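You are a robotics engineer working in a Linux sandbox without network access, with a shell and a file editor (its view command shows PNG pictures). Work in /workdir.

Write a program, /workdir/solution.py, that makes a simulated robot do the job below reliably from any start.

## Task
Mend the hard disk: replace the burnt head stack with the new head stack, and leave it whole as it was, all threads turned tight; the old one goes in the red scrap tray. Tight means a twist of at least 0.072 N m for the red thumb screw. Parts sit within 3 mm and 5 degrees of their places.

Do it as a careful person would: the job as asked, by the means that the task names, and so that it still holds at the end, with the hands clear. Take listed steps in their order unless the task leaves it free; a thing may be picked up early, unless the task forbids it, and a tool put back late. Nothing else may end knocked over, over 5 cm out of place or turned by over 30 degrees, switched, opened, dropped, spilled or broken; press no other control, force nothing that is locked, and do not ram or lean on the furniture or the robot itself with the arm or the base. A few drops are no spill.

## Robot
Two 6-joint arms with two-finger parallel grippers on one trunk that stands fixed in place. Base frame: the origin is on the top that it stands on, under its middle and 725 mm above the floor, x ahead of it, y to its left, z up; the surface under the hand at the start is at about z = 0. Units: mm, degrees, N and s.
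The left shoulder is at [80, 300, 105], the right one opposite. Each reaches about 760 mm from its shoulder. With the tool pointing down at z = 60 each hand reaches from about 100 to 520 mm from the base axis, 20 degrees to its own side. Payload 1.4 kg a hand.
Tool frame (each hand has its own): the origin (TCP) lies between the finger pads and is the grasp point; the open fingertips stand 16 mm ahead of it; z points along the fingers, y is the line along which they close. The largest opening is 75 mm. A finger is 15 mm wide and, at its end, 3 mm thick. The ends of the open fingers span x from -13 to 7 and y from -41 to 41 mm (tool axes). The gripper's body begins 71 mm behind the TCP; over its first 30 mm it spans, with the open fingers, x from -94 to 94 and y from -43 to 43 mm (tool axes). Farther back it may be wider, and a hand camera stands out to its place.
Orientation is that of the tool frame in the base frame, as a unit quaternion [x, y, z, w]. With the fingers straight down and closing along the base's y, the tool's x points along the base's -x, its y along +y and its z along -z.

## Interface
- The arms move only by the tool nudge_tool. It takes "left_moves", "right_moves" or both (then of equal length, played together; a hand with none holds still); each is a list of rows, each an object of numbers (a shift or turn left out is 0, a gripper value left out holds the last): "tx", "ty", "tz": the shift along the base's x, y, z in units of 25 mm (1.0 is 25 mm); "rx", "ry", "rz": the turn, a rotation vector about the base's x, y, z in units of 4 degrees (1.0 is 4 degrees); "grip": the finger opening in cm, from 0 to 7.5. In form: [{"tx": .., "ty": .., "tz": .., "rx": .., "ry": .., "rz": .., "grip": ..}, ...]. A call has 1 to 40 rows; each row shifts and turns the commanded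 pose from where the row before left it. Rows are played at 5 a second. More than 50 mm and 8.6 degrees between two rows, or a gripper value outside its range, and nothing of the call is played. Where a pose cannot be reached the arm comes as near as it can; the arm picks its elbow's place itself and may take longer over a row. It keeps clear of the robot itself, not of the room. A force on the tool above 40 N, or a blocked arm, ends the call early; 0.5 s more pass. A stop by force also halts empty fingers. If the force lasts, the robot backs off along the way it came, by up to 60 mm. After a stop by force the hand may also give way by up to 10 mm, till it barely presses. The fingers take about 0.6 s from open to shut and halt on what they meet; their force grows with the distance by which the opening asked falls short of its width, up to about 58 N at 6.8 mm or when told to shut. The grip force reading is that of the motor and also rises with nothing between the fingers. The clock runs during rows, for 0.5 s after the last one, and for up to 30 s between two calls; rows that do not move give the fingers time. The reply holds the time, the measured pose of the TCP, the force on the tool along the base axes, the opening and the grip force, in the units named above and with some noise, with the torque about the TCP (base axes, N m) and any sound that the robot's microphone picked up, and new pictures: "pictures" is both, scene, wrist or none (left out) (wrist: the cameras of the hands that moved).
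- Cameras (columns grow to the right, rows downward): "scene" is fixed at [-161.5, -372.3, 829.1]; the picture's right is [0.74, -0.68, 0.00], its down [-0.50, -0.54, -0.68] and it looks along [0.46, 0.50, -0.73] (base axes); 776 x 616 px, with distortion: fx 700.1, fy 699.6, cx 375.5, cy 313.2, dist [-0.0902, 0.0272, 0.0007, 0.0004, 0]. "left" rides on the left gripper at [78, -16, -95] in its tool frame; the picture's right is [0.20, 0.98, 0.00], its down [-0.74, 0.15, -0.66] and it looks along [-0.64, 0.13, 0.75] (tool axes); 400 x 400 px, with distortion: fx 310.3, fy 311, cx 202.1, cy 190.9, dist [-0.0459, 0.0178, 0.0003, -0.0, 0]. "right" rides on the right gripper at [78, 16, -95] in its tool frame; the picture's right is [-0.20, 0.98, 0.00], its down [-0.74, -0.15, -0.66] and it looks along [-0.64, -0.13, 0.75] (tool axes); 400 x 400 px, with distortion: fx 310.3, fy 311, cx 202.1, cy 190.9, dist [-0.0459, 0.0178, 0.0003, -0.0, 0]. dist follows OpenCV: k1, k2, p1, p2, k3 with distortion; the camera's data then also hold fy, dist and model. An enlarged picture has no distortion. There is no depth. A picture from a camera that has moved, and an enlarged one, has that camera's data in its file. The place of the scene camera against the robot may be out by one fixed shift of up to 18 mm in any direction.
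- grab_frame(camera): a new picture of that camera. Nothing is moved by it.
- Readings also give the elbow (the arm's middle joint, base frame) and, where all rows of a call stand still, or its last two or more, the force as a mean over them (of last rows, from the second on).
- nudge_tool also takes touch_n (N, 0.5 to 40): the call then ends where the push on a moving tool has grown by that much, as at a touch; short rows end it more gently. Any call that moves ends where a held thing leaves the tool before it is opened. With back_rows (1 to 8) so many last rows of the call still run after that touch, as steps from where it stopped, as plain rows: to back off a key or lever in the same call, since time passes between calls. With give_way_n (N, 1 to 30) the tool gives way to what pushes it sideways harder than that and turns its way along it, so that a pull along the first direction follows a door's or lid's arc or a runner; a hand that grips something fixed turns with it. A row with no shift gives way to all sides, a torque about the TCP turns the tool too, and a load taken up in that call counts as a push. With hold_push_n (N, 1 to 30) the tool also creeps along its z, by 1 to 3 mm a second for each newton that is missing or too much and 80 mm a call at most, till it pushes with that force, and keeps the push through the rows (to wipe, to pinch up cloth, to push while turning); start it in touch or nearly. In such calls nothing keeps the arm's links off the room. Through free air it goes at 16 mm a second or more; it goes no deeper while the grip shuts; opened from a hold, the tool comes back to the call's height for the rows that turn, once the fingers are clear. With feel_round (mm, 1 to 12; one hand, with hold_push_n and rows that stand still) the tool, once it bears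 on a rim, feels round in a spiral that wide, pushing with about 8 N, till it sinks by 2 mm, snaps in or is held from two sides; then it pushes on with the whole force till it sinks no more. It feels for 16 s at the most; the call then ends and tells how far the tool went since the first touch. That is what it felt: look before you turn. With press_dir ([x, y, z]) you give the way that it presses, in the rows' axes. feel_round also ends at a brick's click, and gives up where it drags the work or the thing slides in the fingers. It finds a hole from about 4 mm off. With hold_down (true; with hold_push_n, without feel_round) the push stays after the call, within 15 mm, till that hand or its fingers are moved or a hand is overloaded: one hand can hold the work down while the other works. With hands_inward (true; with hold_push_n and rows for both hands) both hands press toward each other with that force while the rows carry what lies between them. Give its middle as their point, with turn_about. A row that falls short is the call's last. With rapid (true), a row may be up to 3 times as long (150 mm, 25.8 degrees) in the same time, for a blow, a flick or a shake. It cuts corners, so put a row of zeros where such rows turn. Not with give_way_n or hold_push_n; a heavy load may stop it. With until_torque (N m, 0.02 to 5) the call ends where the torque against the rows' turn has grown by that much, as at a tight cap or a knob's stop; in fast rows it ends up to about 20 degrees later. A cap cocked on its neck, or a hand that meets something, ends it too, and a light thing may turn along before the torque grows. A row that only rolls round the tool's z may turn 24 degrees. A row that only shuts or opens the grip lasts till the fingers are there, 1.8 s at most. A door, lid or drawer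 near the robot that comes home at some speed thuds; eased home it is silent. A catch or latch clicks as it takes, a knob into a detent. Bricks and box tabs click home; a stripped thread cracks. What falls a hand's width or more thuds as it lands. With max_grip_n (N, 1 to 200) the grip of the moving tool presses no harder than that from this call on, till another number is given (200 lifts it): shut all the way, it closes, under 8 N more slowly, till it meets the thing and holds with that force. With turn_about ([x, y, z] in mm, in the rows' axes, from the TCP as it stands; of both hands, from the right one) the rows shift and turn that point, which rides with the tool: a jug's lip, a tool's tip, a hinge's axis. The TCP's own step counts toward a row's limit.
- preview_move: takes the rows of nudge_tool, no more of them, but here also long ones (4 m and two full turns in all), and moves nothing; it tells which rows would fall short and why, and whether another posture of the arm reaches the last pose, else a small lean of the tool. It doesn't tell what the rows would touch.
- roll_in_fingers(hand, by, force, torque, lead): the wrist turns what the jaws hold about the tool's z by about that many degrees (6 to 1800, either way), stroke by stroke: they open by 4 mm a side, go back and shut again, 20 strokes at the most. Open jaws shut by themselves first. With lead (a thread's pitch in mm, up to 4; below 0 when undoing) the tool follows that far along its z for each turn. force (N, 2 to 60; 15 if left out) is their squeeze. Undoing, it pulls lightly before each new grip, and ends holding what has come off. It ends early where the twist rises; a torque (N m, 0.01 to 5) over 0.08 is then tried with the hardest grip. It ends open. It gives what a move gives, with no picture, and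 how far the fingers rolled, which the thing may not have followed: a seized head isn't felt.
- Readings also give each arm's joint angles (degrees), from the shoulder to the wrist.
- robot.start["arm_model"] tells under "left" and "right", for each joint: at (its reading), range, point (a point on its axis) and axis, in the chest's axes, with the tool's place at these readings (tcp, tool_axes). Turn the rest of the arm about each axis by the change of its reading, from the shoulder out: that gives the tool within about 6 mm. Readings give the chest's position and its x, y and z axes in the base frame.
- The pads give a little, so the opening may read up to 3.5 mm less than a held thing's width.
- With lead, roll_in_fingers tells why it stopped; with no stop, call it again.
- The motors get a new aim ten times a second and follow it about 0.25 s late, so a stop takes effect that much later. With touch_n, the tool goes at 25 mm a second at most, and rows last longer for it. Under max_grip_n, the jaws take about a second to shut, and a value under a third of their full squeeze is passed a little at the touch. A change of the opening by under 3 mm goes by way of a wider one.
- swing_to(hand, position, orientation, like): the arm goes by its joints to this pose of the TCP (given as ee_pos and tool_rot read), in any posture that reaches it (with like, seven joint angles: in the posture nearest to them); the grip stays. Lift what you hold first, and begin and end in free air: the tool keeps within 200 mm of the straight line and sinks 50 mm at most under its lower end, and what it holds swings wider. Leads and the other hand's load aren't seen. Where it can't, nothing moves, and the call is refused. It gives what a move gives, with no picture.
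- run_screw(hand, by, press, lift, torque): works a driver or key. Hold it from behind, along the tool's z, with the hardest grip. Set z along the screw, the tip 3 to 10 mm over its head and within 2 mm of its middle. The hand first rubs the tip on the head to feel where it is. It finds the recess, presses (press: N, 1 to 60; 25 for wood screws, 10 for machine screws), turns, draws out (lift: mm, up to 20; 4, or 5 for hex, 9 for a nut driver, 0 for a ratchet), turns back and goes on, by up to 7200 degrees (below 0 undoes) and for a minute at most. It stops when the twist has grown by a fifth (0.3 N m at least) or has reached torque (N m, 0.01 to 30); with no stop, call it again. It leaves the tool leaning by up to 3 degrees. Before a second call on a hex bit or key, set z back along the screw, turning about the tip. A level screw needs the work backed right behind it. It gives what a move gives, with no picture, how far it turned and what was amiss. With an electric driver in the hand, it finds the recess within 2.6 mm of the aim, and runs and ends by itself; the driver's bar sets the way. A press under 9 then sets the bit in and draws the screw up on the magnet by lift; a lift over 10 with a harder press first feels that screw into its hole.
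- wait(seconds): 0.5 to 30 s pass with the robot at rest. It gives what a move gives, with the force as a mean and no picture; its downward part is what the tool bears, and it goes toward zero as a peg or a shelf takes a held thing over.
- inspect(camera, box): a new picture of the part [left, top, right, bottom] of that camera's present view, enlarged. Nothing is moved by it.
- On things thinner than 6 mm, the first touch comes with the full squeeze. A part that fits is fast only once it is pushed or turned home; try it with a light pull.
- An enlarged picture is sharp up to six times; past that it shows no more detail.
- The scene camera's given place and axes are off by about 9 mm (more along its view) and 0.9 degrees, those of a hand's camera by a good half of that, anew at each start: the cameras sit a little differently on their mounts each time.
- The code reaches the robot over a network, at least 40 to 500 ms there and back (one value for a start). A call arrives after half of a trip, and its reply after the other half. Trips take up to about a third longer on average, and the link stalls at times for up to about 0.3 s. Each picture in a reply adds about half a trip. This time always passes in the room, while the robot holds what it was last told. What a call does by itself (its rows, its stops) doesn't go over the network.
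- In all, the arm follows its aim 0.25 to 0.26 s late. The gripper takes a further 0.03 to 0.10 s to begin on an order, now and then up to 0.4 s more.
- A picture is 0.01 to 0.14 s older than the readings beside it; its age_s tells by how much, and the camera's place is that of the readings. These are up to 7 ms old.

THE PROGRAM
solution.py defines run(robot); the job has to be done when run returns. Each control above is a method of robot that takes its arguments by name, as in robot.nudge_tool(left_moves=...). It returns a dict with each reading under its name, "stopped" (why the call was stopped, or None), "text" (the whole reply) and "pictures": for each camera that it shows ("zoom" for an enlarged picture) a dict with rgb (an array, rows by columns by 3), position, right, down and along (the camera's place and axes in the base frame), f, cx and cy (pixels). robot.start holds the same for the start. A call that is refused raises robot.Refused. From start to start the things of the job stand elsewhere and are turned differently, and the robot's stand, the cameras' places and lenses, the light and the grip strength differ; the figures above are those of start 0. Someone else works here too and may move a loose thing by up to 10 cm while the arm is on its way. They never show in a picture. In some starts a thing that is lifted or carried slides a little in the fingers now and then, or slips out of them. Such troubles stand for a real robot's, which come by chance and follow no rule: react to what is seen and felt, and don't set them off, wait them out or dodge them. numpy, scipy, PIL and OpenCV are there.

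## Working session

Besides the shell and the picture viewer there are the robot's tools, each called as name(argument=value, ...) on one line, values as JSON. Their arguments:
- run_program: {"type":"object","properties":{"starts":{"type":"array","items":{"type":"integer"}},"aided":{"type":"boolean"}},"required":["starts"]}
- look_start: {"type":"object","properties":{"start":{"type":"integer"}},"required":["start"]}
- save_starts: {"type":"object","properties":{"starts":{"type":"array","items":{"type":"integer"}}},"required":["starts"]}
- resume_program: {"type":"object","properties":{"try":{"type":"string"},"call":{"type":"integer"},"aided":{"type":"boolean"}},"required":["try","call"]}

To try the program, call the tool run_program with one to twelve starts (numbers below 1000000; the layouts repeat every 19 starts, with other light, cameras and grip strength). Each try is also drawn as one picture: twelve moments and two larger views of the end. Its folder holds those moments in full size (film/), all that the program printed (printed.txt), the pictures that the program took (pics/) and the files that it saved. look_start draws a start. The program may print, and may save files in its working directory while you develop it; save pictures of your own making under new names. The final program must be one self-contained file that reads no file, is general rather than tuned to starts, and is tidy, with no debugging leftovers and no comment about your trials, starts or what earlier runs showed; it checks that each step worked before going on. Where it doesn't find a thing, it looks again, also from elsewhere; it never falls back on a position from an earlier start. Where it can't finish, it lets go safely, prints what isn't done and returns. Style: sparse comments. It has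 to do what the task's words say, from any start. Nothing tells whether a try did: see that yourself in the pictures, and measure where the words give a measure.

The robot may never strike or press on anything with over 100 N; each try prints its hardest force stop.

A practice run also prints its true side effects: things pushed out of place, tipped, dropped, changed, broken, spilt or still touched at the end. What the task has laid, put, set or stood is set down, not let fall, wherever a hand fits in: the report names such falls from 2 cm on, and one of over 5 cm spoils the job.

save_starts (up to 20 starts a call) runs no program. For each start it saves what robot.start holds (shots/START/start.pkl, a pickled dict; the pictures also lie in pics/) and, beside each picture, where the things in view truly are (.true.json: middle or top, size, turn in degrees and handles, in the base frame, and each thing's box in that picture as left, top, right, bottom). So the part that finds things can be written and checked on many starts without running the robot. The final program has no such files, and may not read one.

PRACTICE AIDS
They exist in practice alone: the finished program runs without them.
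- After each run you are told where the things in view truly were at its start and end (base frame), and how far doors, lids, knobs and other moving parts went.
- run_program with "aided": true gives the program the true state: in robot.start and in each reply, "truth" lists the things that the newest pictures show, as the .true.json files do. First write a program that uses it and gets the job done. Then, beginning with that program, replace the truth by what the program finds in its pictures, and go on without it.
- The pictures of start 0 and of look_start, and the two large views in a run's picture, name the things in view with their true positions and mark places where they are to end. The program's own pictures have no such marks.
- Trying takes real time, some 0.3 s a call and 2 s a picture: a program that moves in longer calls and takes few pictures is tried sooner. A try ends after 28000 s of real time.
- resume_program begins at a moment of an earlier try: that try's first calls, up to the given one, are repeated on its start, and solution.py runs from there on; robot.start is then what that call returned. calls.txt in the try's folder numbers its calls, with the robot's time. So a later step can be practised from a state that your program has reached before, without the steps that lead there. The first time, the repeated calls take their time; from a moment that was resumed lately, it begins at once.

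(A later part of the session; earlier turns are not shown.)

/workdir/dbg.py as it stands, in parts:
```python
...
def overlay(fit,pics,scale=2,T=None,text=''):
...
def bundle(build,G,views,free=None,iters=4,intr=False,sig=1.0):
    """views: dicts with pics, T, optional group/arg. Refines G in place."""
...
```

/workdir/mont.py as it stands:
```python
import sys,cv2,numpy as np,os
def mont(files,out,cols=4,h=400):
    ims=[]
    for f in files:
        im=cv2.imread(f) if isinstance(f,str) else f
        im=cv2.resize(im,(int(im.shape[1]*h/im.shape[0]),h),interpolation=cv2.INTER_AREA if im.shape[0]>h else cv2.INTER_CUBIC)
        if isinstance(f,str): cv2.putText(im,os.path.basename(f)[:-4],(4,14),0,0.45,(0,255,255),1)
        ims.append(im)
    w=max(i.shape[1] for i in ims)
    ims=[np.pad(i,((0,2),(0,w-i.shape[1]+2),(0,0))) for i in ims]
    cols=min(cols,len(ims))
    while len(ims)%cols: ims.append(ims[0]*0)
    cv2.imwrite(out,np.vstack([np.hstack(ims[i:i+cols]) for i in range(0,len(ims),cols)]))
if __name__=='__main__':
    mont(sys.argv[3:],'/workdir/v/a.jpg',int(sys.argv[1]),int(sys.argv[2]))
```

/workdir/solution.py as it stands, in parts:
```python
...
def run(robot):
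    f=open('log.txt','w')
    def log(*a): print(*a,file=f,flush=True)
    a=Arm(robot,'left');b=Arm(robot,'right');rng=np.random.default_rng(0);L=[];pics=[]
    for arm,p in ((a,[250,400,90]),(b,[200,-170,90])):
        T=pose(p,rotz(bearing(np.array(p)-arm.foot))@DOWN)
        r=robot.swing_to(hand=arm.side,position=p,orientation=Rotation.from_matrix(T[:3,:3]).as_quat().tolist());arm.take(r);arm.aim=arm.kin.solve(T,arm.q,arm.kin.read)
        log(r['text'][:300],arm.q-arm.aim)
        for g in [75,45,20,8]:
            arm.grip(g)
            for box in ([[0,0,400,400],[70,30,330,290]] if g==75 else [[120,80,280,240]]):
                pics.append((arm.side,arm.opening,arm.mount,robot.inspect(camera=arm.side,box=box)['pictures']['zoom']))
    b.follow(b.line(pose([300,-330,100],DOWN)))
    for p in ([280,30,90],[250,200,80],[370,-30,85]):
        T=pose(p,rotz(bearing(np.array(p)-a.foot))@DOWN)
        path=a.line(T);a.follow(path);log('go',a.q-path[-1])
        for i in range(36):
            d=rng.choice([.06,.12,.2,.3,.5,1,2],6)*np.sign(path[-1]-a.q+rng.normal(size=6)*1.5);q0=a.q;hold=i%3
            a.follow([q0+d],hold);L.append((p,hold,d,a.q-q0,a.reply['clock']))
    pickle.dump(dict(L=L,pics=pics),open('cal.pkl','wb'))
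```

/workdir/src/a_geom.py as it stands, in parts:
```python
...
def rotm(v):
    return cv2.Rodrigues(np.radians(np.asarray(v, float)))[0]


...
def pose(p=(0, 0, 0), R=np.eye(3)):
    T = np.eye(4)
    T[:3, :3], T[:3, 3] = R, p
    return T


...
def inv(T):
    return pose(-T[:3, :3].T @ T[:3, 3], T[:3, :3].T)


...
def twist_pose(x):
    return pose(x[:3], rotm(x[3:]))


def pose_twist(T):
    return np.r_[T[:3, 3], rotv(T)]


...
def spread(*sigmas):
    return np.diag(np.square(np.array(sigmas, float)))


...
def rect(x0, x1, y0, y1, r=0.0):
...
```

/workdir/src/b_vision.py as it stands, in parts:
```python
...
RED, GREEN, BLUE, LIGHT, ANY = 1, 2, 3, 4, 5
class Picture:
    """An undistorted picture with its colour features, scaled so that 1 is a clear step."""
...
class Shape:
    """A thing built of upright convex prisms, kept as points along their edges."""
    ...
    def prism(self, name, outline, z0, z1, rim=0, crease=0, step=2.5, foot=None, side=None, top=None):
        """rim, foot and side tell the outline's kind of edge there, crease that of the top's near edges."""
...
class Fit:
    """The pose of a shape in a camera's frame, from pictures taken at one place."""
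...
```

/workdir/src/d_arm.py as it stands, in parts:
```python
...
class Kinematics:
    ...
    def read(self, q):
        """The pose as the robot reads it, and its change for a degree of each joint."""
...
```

```bash
cd /workdir; cat runs/007_start0/log.txt; python3 - <<'EOF'
import pickle,numpy as np
np.set_printoptions(precision=2,suppress=True,linewidth=200)
Ls=[pickle.load(open(f'runs/007_start{s}/cal.pkl','rb'))['L'] for s in (0,4,12)]
for j in range(6):
  for hold in range(3):
    out=[]
    for m in [.06,.12,.2,.3,.5,1,2]:
        e=[(l[3][j]-l[2][j])*np.sign(l[2][j]) for L in Ls for l in L if l[1]==hold and abs(abs(l[2][j])-m)<1e-6]
        out.append(f'{np.mean(e):5.2f}±{np.std(e):.2f}')
    print(j,hold,*out)
for L in Ls:
  for k in range(3):
    print([ '%.2f/%.2f'%tuple(np.mean([(l[3][j]-l[2][j])*s for l in L[k*36:k*36+36] if l[1]>0 and l[2][j]*s>.25]) for s in (-1,1)) for j in range(6)])
EOF
```

```text
clock: 1.3
left_ee_pos: [247.1, 396.3, 92.8]
left_tool_rot: [-0.243, 0.97, -0.004, -0.014]
left_wrist_force: [3.2, 1.9, 1.8]
left_ft_torque: [-0.06, 0.04, 0.02]
left_opening: 75.1
left_grasp_force: 0.0
left_joint angles: [-27.4, -1.7, 0.0, 114.0, 69.4, 90.0, 0.8]
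left_elbow: [70.9, 305.1, 369.0]
rig [ 0.35  0.54 -0.83  1.96 -0.    0.8 ]
clock: 7.1
left_ee_pos: [251.4, 399.2, 91.3]
left_tool_rot: [-0.242, 0.97, -0.001, -0.003]
left_wrist_force: [4.3, 0.2, 2.6]
left_ft_torque: [-0.03, 0.05, 0.05]
left_opening: 8.1
left_grasp_force: 0.1
left_joint angles: [-27.5, -1.8, 0.0, 114.1, 68.0, 90.0, 0.5]
left_elbow: [70.0, 305.0, 368.8]
righ [-0.2   0.69 -0.91  2.16 -0.55 -0.1 ]
go [-0.01  0.06  0.34  0.01  0.06 -0.05]
go [ 0.12 -0.21  0.03 -0.01  0.16 -0.38]Traceback (most recent call last):
  File "<stdin>", line 3, in <module>
FileNotFoundError: [Errno 2] No such file or directory: 'runs/007_start0/cal.pkl'
```

```bash
cd /workdir; sed -i 's/\[370,-30,85\]/[340,0,85]/' solution.py; python3 - <<'EOF'
import glob
from mont import mont
mont(sorted(glob.glob('runs/007_start12/pics/*zoom.png')),'v/a.jpg',5,400)
EOF
```

```text
(no output)
```

run_program(starts=[1,4,9])

```text
start 1: the program ran to its end; ended at 184 s after 132 calls; force stops 0; side effects: none; picture: runs/008_start1/film.png
truly, at the start (base frame, mm): new head stack middle [314.0, 104.0, 7.0], turned -176.0 degrees; hard disk cover middle [310.0, 0.0, 32.0], turned -90.0 degrees; red thumb screw middle [244.0, 44.0, 34.0], turned -90.0 degrees; red thumb screw middle [376.0, 43.0, 34.0], turned -90.0 degrees; red thumb screw middle [244.0, -43.0, 34.0], turned -90.0 degrees; red thumb screw middle [376.0, -44.0, 34.0], turned -90.0 degrees; red scrap tray top [445.0, 160.0, 4.0], turned -90.0 degrees; slim laptop drive middle [465.0, -350.0, 23.0], turned -90.0 degrees; orange sealing frame middle [302.0, -355.0, 7.0], turned -88.0 degrees; screw holder middle [340.0, 165.0, 6.0], turned -90.0 degrees; red scrap tray middle [445.0, 160.0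, 12.0], turned -90.0 degrees; yellow shock pad middle [460.0, -445.0, 3.0], turned -96.0 degrees; head stack stand middle [258.0, 165.0, 12.0], turned -90.0 degrees; bridge board middle [440.0, -520.0, 8.0], turned -85.0 degrees; hard disk leaflet middle [629.0, 80.0, 133.0], turned -90.0 degrees; hard disk body middle [310.0, 0.0, 17.0], turned -90.0 degrees
truly, at the end (base frame, mm): new head stack middle [314.0, 104.0, 7.0], turned -176.0 degrees; hard disk cover middle [310.0, 0.0, 32.0], turned -90.0 degrees; red thumb screw middle [244.0, 44.0, 34.0], turned -90.0 degrees; red thumb screw middle [376.0, 43.0, 34.0], turned -90.0 degrees; red thumb screw middle [244.0, -43.0, 34.0], turned -90.0 degrees; red thumb screw middle [376.0, -44.0, 34.0], turned -90.0 degrees; red scrap tray top [445.0, 160.0, 4.0], turned -90.0 degrees; hard disk body middle [310.0, 0.0, 17.0], turned -90.0 degrees; orange sealing frame middle [302.0, -355.0, 7.0], turned -88.0 degrees; screw holder middle [340.0, 165.0, 6.0], turned -90.0 degrees; slim laptop drive middle [465.0, -350.0, 23.0], turned -90.0 degrees; drive rest middle [465.0, -350.0, 9.0], turned -90.0 degrees; head stack stand middle [258.0, 165.0, 12.0], turned -90.0 degrees; red scrap tray middle [445.0, 160.0, 12.0], turned -90.0 degrees; rugged case shell middle [310.0, -520.0, 23.0], turned -90.0 degrees; yellow shock pad middle [460.0, -445.0, 3.0], turned -96.0 degrees

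start 4: the program ran to its end; ended at 161 s after 132 calls; force stops 0; side effects: none; picture: runs/008_start4/film.png
truly, at the start (base frame, mm): new head stack middle [121.0, 87.0, 7.0], turned -134.0 degrees; hard disk cover middle [310.0, 50.0, 32.0], turned -90.0 degrees; red thumb screw middle [244.0, 94.0, 34.0], turned -90.0 degrees; red thumb screw middle [376.0, 93.0, 34.0], turned -90.0 degrees; red thumb screw middle [244.0, 7.0, 34.0], turned -90.0 degrees; red thumb screw middle [376.0, 6.0, 34.0], turned -90.0 degrees; red scrap tray top [445.0, 210.0, 4.0], turned -90.0 degrees; slim laptop drive middle [465.0, -300.0, 23.0], turned -90.0 degrees; red scrap tray middle [445.0, 210.0, 12.0], turned -90.0 degrees; screw holder middle [340.0, 215.0, 6.0], turned -90.0 degrees; orange sealing frame middle [302.0, -305.0, 7.0], turned -88.0 degrees; yellow shock pad middle [460.0, -395.0, 3.0], turned -96.0 degrees; head stack stand middle [258.0, 215.0, 12.0], turned -90.0 degrees; bridge board middle [440.0, -470.0, 8.0], turned -85.0 degrees; rugged case shell middle [310.0, -470.0, 23.0], turned -90.0 degrees; hard disk body middle [310.0, 50.0, 17.0], turned -90.0 degrees
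truly, at the end (base frame, mm): new head stack middle [121.0, 87.0, 7.0], turned -134.0 degrees; hard disk cover middle [310.0, 50.0, 32.0], turned -90.0 degrees; red thumb screw middle [244.0, 94.0, 34.0], turned -90.0 degrees; red thumb screw middle [376.0, 93.0, 34.0], turned -90.0 degrees; red thumb screw middle [244.0, 7.0, 34.0], turned -90.0 degrees; red scrap tray top [445.0, 210.0, 4.0], turned -90.0 degrees; hard disk body middle [310.0, 50.0, 17.0], turned -90.0 degrees; orange sealing frame middle [302.0, -305.0, 7.0], turned -88.0 degrees; rugged case shell middle [310.0, -470.0, 23.0], turned -90.0 degrees; slim laptop drive middle [465.0, -300.0, 23.0], turned -90.0 degrees; drive rest middle [465.0, -300.0, 9.0], turned -90.0 degrees; yellow shock pad middle [460.0, -395.0, 3.0], turned -96.0 degrees; bridge board middle [440.0, -470.0, 8.0], turned -85.0 degrees; screw holder middle [340.0, 215.0, 6.0], turned -90.0 degrees; head stack stand middle [258.0, 215.0, 12.0], turned -90.0 degrees; red scrap tray middle [445.0, 210.0, 12.0], turned -90.0 degrees

start 9: the program ran to its end; ended at 154 s after 132 calls; force stops 0; side effects: none; picture: runs/008_start9/film.png
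truly, at the start (base frame, mm): new head stack middle [307.0, 166.0, 7.0], turned 92.0 degrees; hard disk cover middle [310.0, 50.0, 32.0], turned -90.0 degrees; red thumb screw middle [244.0, 94.0, 34.0], turned -90.0 degrees; red thumb screw middle [376.0, 93.0, 34.0], turned -90.0 degrees; red thumb screw middle [244.0, 7.0, 34.0], turned -90.0 degrees; red scrap tray top [445.0, 210.0, 4.0], turned -90.0 degrees; slim laptop drive middle [465.0, -300.0, 23.0], turned -90.0 degrees; red scrap tray middle [445.0, 210.0, 12.0], turned -90.0 degrees; screw holder middle [340.0, 215.0, 6.0], turned -90.0 degrees; orange sealing frame middle [302.0, -305.0, 7.0], turned -88.0 degrees; yellow shock pad middle [460.0, -395.0, 3.0], turned -96.0 degrees; head stack stand middle [258.0, 215.0, 12.0], turned -90.0 degrees; bridge board middle [440.0, -470.0, 8.0], turned -85.0 degrees; rugged case shell middle [310.0, -470.0, 23.0], turned -90.0 degrees; hard disk body middle [310.0, 50.0, 17.0], turned -90.0 degrees; portable drive leaflet middle [634.0, -470.0, 133.0], turned -90.0 degrees
truly, at the end (base frame, mm): new head stack middle [307.0, 166.0, 7.0], turned 92.0 degrees; hard disk cover middle [310.0, 50.0, 32.0], turned -90.0 degrees; red thumb screw middle [244.0, 94.0, 34.0], turned -90.0 degrees; red scrap tray top [445.0, 210.0, 4.0], turned -90.0 degrees; hard disk body middle [310.0, 50.0, 17.0], turned -90.0 degrees; orange sealing frame middle [302.0, -305.0, 7.0], turned -88.0 degrees; rugged case shell middle [310.0, -470.0, 23.0], turned -90.0 degrees; slim laptop drive middle [465.0, -300.0, 23.0], turned -90.0 degrees; drive rest middle [465.0, -300.0, 9.0], turned -90.0 degrees; yellow shock pad middle [460.0, -395.0, 3.0], turned -96.0 degrees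; bridge board middle [440.0, -470.0, 8.0], turned -85.0 degrees; screw holder middle [340.0, 215.0, 6.0], turned -90.0 degrees; head stack stand middle [258.0, 215.0, 12.0], turned -90.0 degrees; red scrap tray middle [445.0, 210.0, 12.0], turned -90.0 degrees; hard disk leaflet middle [624.0, 43.0, 133.0], turned -89.0 degrees; portable drive leaflet middle [634.0, -470.0, 133.0], turned -90.0 degrees
```

```bash
cd /workdir; python3 - <<'EOF'
import pickle,numpy as np
np.set_printoptions(precision=2,suppress=True,linewidth=200)
Ls=[pickle.load(open(f'runs/008_start{s}/cal.pkl','rb'))['L'] for s in (1,4,9)]
for j in range(6):
  for hold in range(3):
    out=[]
    for m in [.06,.12,.2,.3,.5,1,2]:
        e=[(l[3][j]-l[2][j])*np.sign(l[2][j]) for L in Ls for l in L if l[1]==hold and abs(abs(l[2][j])-m)<1e-6]
        out.append(f'{np.mean(e):5.2f}±{np.std(e):.2f}')
    print(j,hold,*out)
for L in Ls:
  for k in range(3):
    print(*[ '%.2f/%.2f'%tuple(np.mean([(l[3][j]-l[2][j])*s for l in L[k*36:k*36+36] if l[1]>0 and l[2][j]*s>.25]) for s in (-1,1)) for j in range(6)])
EOF
```

```text
0 0 -0.03±0.08 -0.07±0.09 -0.06±0.07 -0.10±0.10 -0.18±0.10 -0.23±0.17 -0.04±0.10
0 1   nan±nan -0.02±0.14  0.01±0.10 -0.07±0.08 -0.01±0.11  0.02±0.10  0.07±0.12
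0 2 -0.01±0.08 -0.04±0.06  0.02±0.08 -0.03±0.13  0.01±0.10 -0.01±0.15 -0.00±0.19
1 0  0.11±0.25 -0.03±0.09 -0.17±0.07 -0.27±0.07 -0.36±0.16 -0.76±0.22 -0.50±0.43
1 1  0.18±0.25 -0.02±0.19 -0.09±0.16 -0.01±0.33 -0.14±0.39 -0.08±0.57 -0.22±0.44
1 2  0.14±0.25  0.12±0.27  0.11±0.28  0.05±0.38 -0.06±0.33 -0.04±0.45  0.04±0.39
2 0  0.11±0.40 -0.02±0.23 -0.06±0.18 -0.22±0.21 -0.26±0.30 -0.60±0.23 -0.73±0.57
2 1 -0.06±0.16 -0.04±0.16  0.07±0.39 -0.12±0.30 -0.19±0.26 -0.10±0.42 -0.13±0.46
2 2  0.05±0.18  0.01±0.19  0.03±0.32 -0.09±0.26 -0.16±0.37 -0.37±0.42  0.10±0.31
3 0  0.02±0.06 -0.09±0.10 -0.05±0.13 -0.17±0.11 -0.23±0.16 -0.32±0.19 -0.22±0.21
3 1 -0.04±0.11  0.00±0.16  0.00±0.14 -0.03±0.20  0.06±0.23 -0.03±0.19 -0.03±0.23
3 2  0.05±0.17  0.04±0.15 -0.02±0.16  0.06±0.19  0.07±0.13 -0.09±0.17  0.18±0.16
4 0 -0.09±0.05 -0.09±0.04 -0.17±0.05 -0.17±0.04 -0.27±0.07 -0.35±0.11 -0.36±0.12
4 1 -0.03±0.06  0.06±0.05 -0.10±0.07 -0.06±0.11 -0.08±0.11 -0.09±0.12 -0.08±0.13
4 2  0.04±0.06 -0.03±0.08  0.00±0.09  0.04±0.10  0.03±0.11 -0.01±0.11  0.02±0.09
5 0 -0.02±0.05 -0.09±0.04 -0.17±0.07 -0.18±0.09 -0.29±0.08 -0.39±0.10 -0.41±0.07
5 1 -0.05±0.06 -0.07±0.08 -0.13±0.07 -0.13±0.08 -0.12±0.13 -0.17±0.12 -0.10±0.09
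5 2  0.08±0.13 -0.01±0.10 -0.03±0.09 -0.08±0.09 -0.03±0.13 -0.04±0.18 -0.02±0.13
0.02/0.10 -0.29/0.10 -0.30/0.12 -0.02/-0.13 0.05/0.06 -0.14/-0.05
-0.08/0.11 0.27/0.51 -0.17/0.14 -0.10/-0.05 0.03/0.09 -0.16/-0.05
-0.09/0.13 -0.66/-0.52 -0.44/0.46 0.21/-0.04 0.05/0.06 -0.20/0.08
0.02/0.01 -0.19/-0.03 -0.18/0.04 0.23/-0.10 -0.12/-0.13 -0.04/0.00
-0.16/0.14 0.36/0.49 -0.23/0.42 0.17/-0.06 -0.12/-0.06 -0.13/-0.03
-0.06/0.14 -0.24/-0.22 -0.49/0.17 0.22/-0.22 -0.12/-0.12 -0.09/-0.02
-0.02/-0.06 -0.25/0.10 0.01/0.14 -0.05/0.15 -0.02/-0.09 -0.03/-0.15
-0.02/-0.06 0.04/0.60 -0.11/0.12 0.10/0.07 0.01/-0.07 0.01/-0.18
-0.04/-0.09 -0.74/-0.02 0.25/0.13 0.02/0.16 -0.02/-0.10 0.02/-0.17
numpy/_core/fromnumeric.py:3860: RuntimeWarning: Mean of empty slice.
  return _methods._mean(a, axis=axis, dtype=dtype,
numpy/_core/_methods.py:144: RuntimeWarning: invalid value encountered in scalar divide
  ret = ret.dtype.type(ret / rcount)
numpy/_core/_methods.py:222: RuntimeWarning: Degrees of freedom <= 0 for slice
  ret = _var(a, axis=axis, dtype=dtype, out=out, ddof=ddof,
numpy/_core/_methods.py:180: RuntimeWarning: invalid value encountered in divide
  arrmean = um.true_divide(arrmean, div, out=arrmean,
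numpy/_core/_methods.py:214: RuntimeWarning: invalid value encountered in scalar divide
  ret = ret.dtype.type(ret / rcount)
```

View /workdir/v/a.jpg

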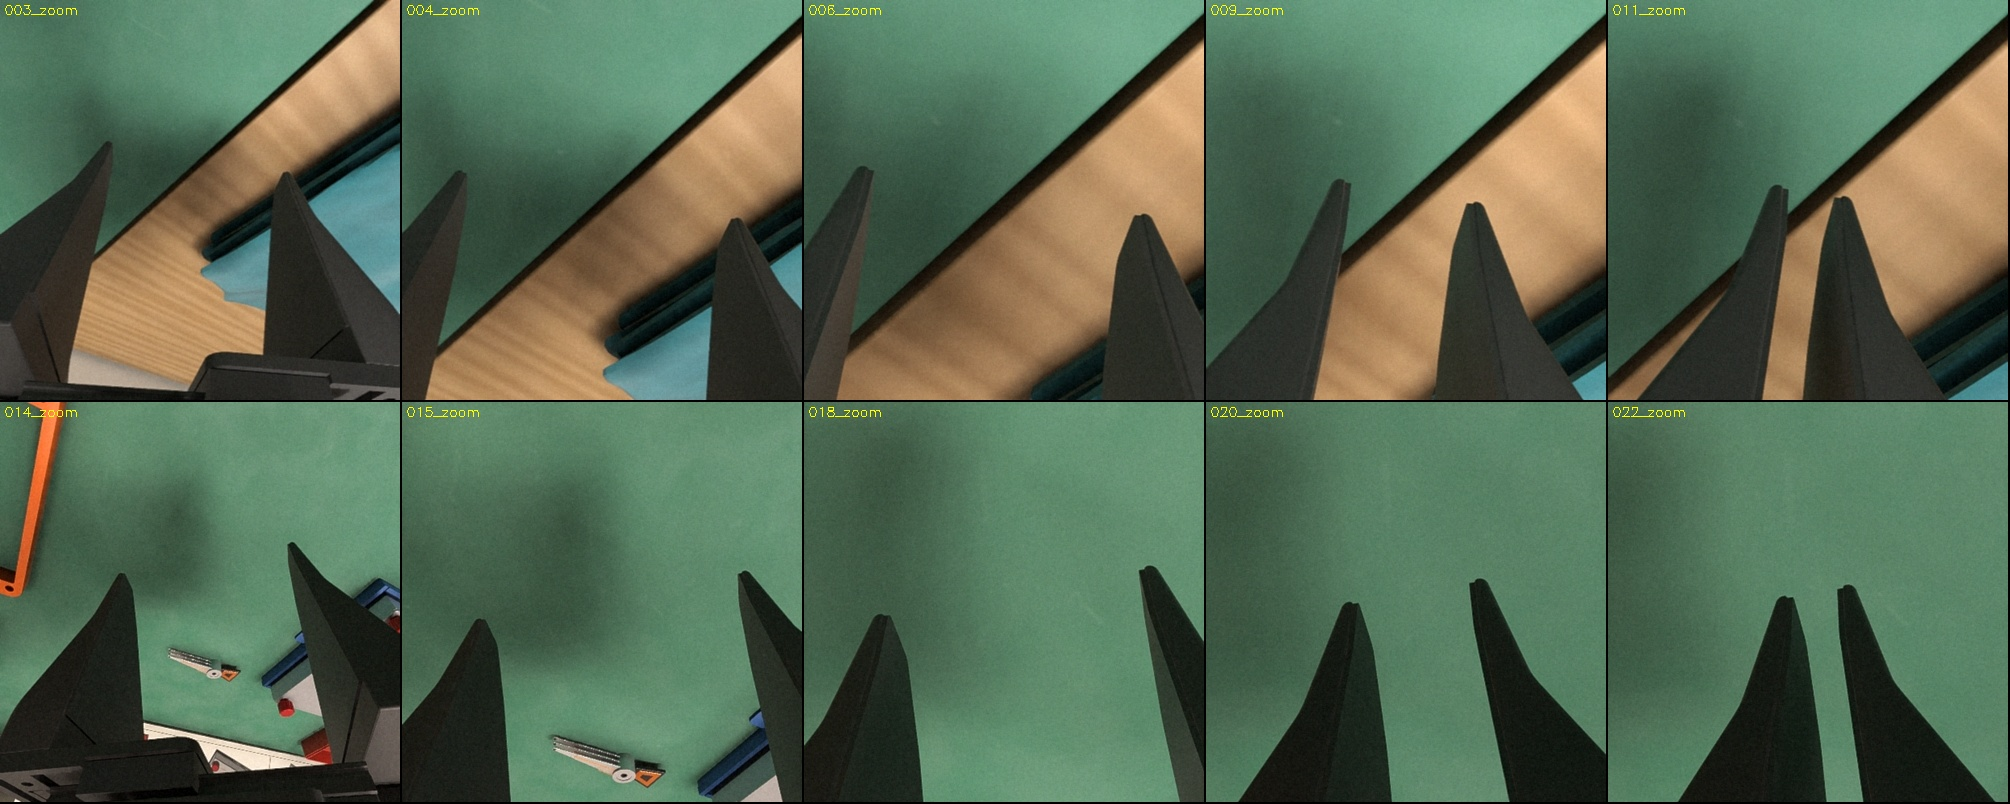

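```bash
cd /workdir; cat > exp/fing.py <<'EOF'
exec(open('exp/geo1.py').read().split("if __name")[0])
G=dict(b0=-7,f0=5,t0=2.4,z1=0,b1=-19,f1=7.5,t1=5.5,b2=-48,f2=13,t2=17,i0=0,i1=0,i2=0,z0=15.8)
def fing(g,o):
    s=Shape()
    for k in (-1,1):
        R=[rect(g['b%d'%i],g['f%d'%i],*sorted([k*(o/2+g['i%d'%i]),k*(o/2+g['t%d'%i])])) for i in range(3)]
        s.prism('tip',R[1],g['z1'],g['z0'],-LIGHT,step=1.2,foot=0,top=R[0])
        s.prism('blade',R[2],-30,g['z1'],0,step=2.5,side=-LIGHT,top=R[1])
    return s
views=[]
for st in (1,4,9):
    for side,o,M,shot in pickle.load(open(f'runs/008_start{st}/cal.pkl','rb'))['pics']:
        p=Picture(shot);f=Fit([p],fing(G,o),inv(M),spread(4,4,4,.01,.01,.01))
        views.append(dict(pics=[p],T=f.T,arg=(round(o,1),),cov=spread(4,4,4,.1,.1,.1),M=M,fixed=True,tag=(st,side,o)))
for k in range(3):
    bundle(fing,G,views,[k for k in G if k not in('f0','z0','i0')],iters=4,sig=2)
    for v in views: v['T']=pose(v['fit'].T[:3,3],inv(v['M'])[:3,:3])
for v in views[:20]:
    f=Fit(v['pics'],fing(G,*v['arg']),inv(v['M']),spread(4,4,4,.3,.3,.3));print(v['tag'],pose_twist(inv(v['M'])@inv(f.T)),round(f.share,2))
print(views[0]['M'],views[5]['M'])
mont([overlay(v['fit'],v['pics'],1.25)[0] for v in views[6:10]],'v/a.jpg',4,500)
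res=pickle.load(open('exp/geo2.pkl','rb'));M=pose([77.92,-16.22,-95.79],rotm([-34.34,-27.97,74.65]))
for st,m in zip(res,[[1.55,-.97,.73,-.14,-.23,-.18],[-5.51,-.93,-3.23,-.04,-.3,.09],[-1.57,5.82,3.95,.21,-.04,.17],[.63,-.97,-8.27,.73,.02,-.06]]):
    Mm=M@twist_pose(np.array(m));print(st,np.mean([pose_twist(Mm@Fit([Picture(r['shot'])],fing(G,75.1),inv(Mm),spread(4,4,4,.3,.3,.3)).T) for r in res[st][:5]],0))
EOF
python3 exp/fing.py
```

```text
median px 0.194
b0=-6.07, t0=2.95, z1=-1.69(±0.2), b1=-21.43(±0.2), f1=5.00, t1=6.09, b2=-47.66(±0.5), f2=15.96(±0.7), t2=12.40(±0.4), i1=0.09, i2=2.12
median px 0.209
b0=-6.23, t0=2.94, z1=-3.78(±0.2), b1=-23.47(±0.2), f1=4.94, t1=6.46, b2=-49.62(±0.4), f2=14.10(±0.4), t2=12.91(±0.2), i1=0.20, i2=2.65
median px 0.228
b0=-6.33, t0=2.95, z1=-5.36(±0.2), b1=-24.99(±0.2), f1=4.92, t1=6.77, b2=-49.28(±0.4), f2=12.20(±0.6), t2=13.60(±0.3), i1=0.29, i2=2.57
(1, 'left', 74.9) [ 1.09 -0.48 -3.71  0.13 -0.01 -0.13] 0.81
(1, 'left', 74.9) [ 0.96 -0.13 -4.04  0.22  0.02 -0.18] 0.88
(1, 'left', 45.0) [ 0.75 -0.3  -4.33  0.09  0.1  -0.13] 0.73
(1, 'left', 20.0) [ 0.91  0.05 -5.48  0.07  0.02 -0.14] 0.62
(1, 'left', 8.1) [ 0.42 -0.58 -4.47 -0.02  0.24 -0.18] 0.44
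(1, 'right', 74.9) [-1.56 -0.91 -2.1  -0.08  0.02  0.04] 0.83
(1, 'right', 74.9) [-1.71 -0.8  -2.14 -0.05  0.08  0.04] 0.93
(1, 'right', 45.0) [-1.96 -0.73 -2.43 -0.05  0.17  0.1 ] 0.96
(1, 'right', 20.0) [-1.9  -0.75 -2.31 -0.03  0.13  0.26] 0.79
(1, 'right', 8.1) [-1.75 -0.74 -2.89 -0.05  0.06  0.23] 0.81
(4, 'left', 75.2) [-1.89  4.41  6.21  0.06 -0.    0.28] 0.61
(4, 'left', 75.2) [-1.88  4.56  6.1   0.12 -0.    0.31] 0.71
(4, 'left', 44.8) [-1.71  4.5   6.26  0.04 -0.08  0.02] 0.6
(4, 'left', 20.0) [-1.87  4.45  6.06  0.04  0.04  0.04] 0.8
(4, 'left', 8.0) [-1.13  4.83  5.53  0.11 -0.27  0.05] 0.83
(4, 'right', 75.2) [ 2.18 -3.62  5.07  0.02 -0.08 -0.27] 0.83
(4, 'right', 75.2) [ 2.25 -3.5   4.97  0.02 -0.1  -0.26] 0.95
(4, 'right', 44.8) [ 2.54 -3.74  5.72 -0.07 -0.22 -0.22] 1.0
(4, 'right', 20.0) [ 2.79 -3.41  4.8   0.   -0.32 -0.05] 0.79
(4, 'right', 8.0) [ 2.2  -3.06  3.68  0.05 -0.04  0.04] 0.81
[[  0.2   -0.74  -0.64  78.  ]
 [  0.98   0.15   0.13 -16.67]
 [  0.    -0.66   0.75 -95.57]
 [  0.     0.     0.     1.  ]] [[ -0.2   -0.74  -0.64  76.85]
 [  0.98  -0.15  -0.13  15.92]
 [ -0.    -0.66   0.75 -95.35]
 [  0.     0.     0.     1.  ]]
0 [ 0.81 -0.09 -0.68 -0.02 -0.01  0.01]
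3 [ 0.77  0.13 -2.07  0.1  -0.03 -0.13]
4 [ 0.83 -0.17 -2.7   0.12 -0.04 -0.15]
6 [ 1.03 -0.4  -0.    0.18 -0.02 -0.24]
```

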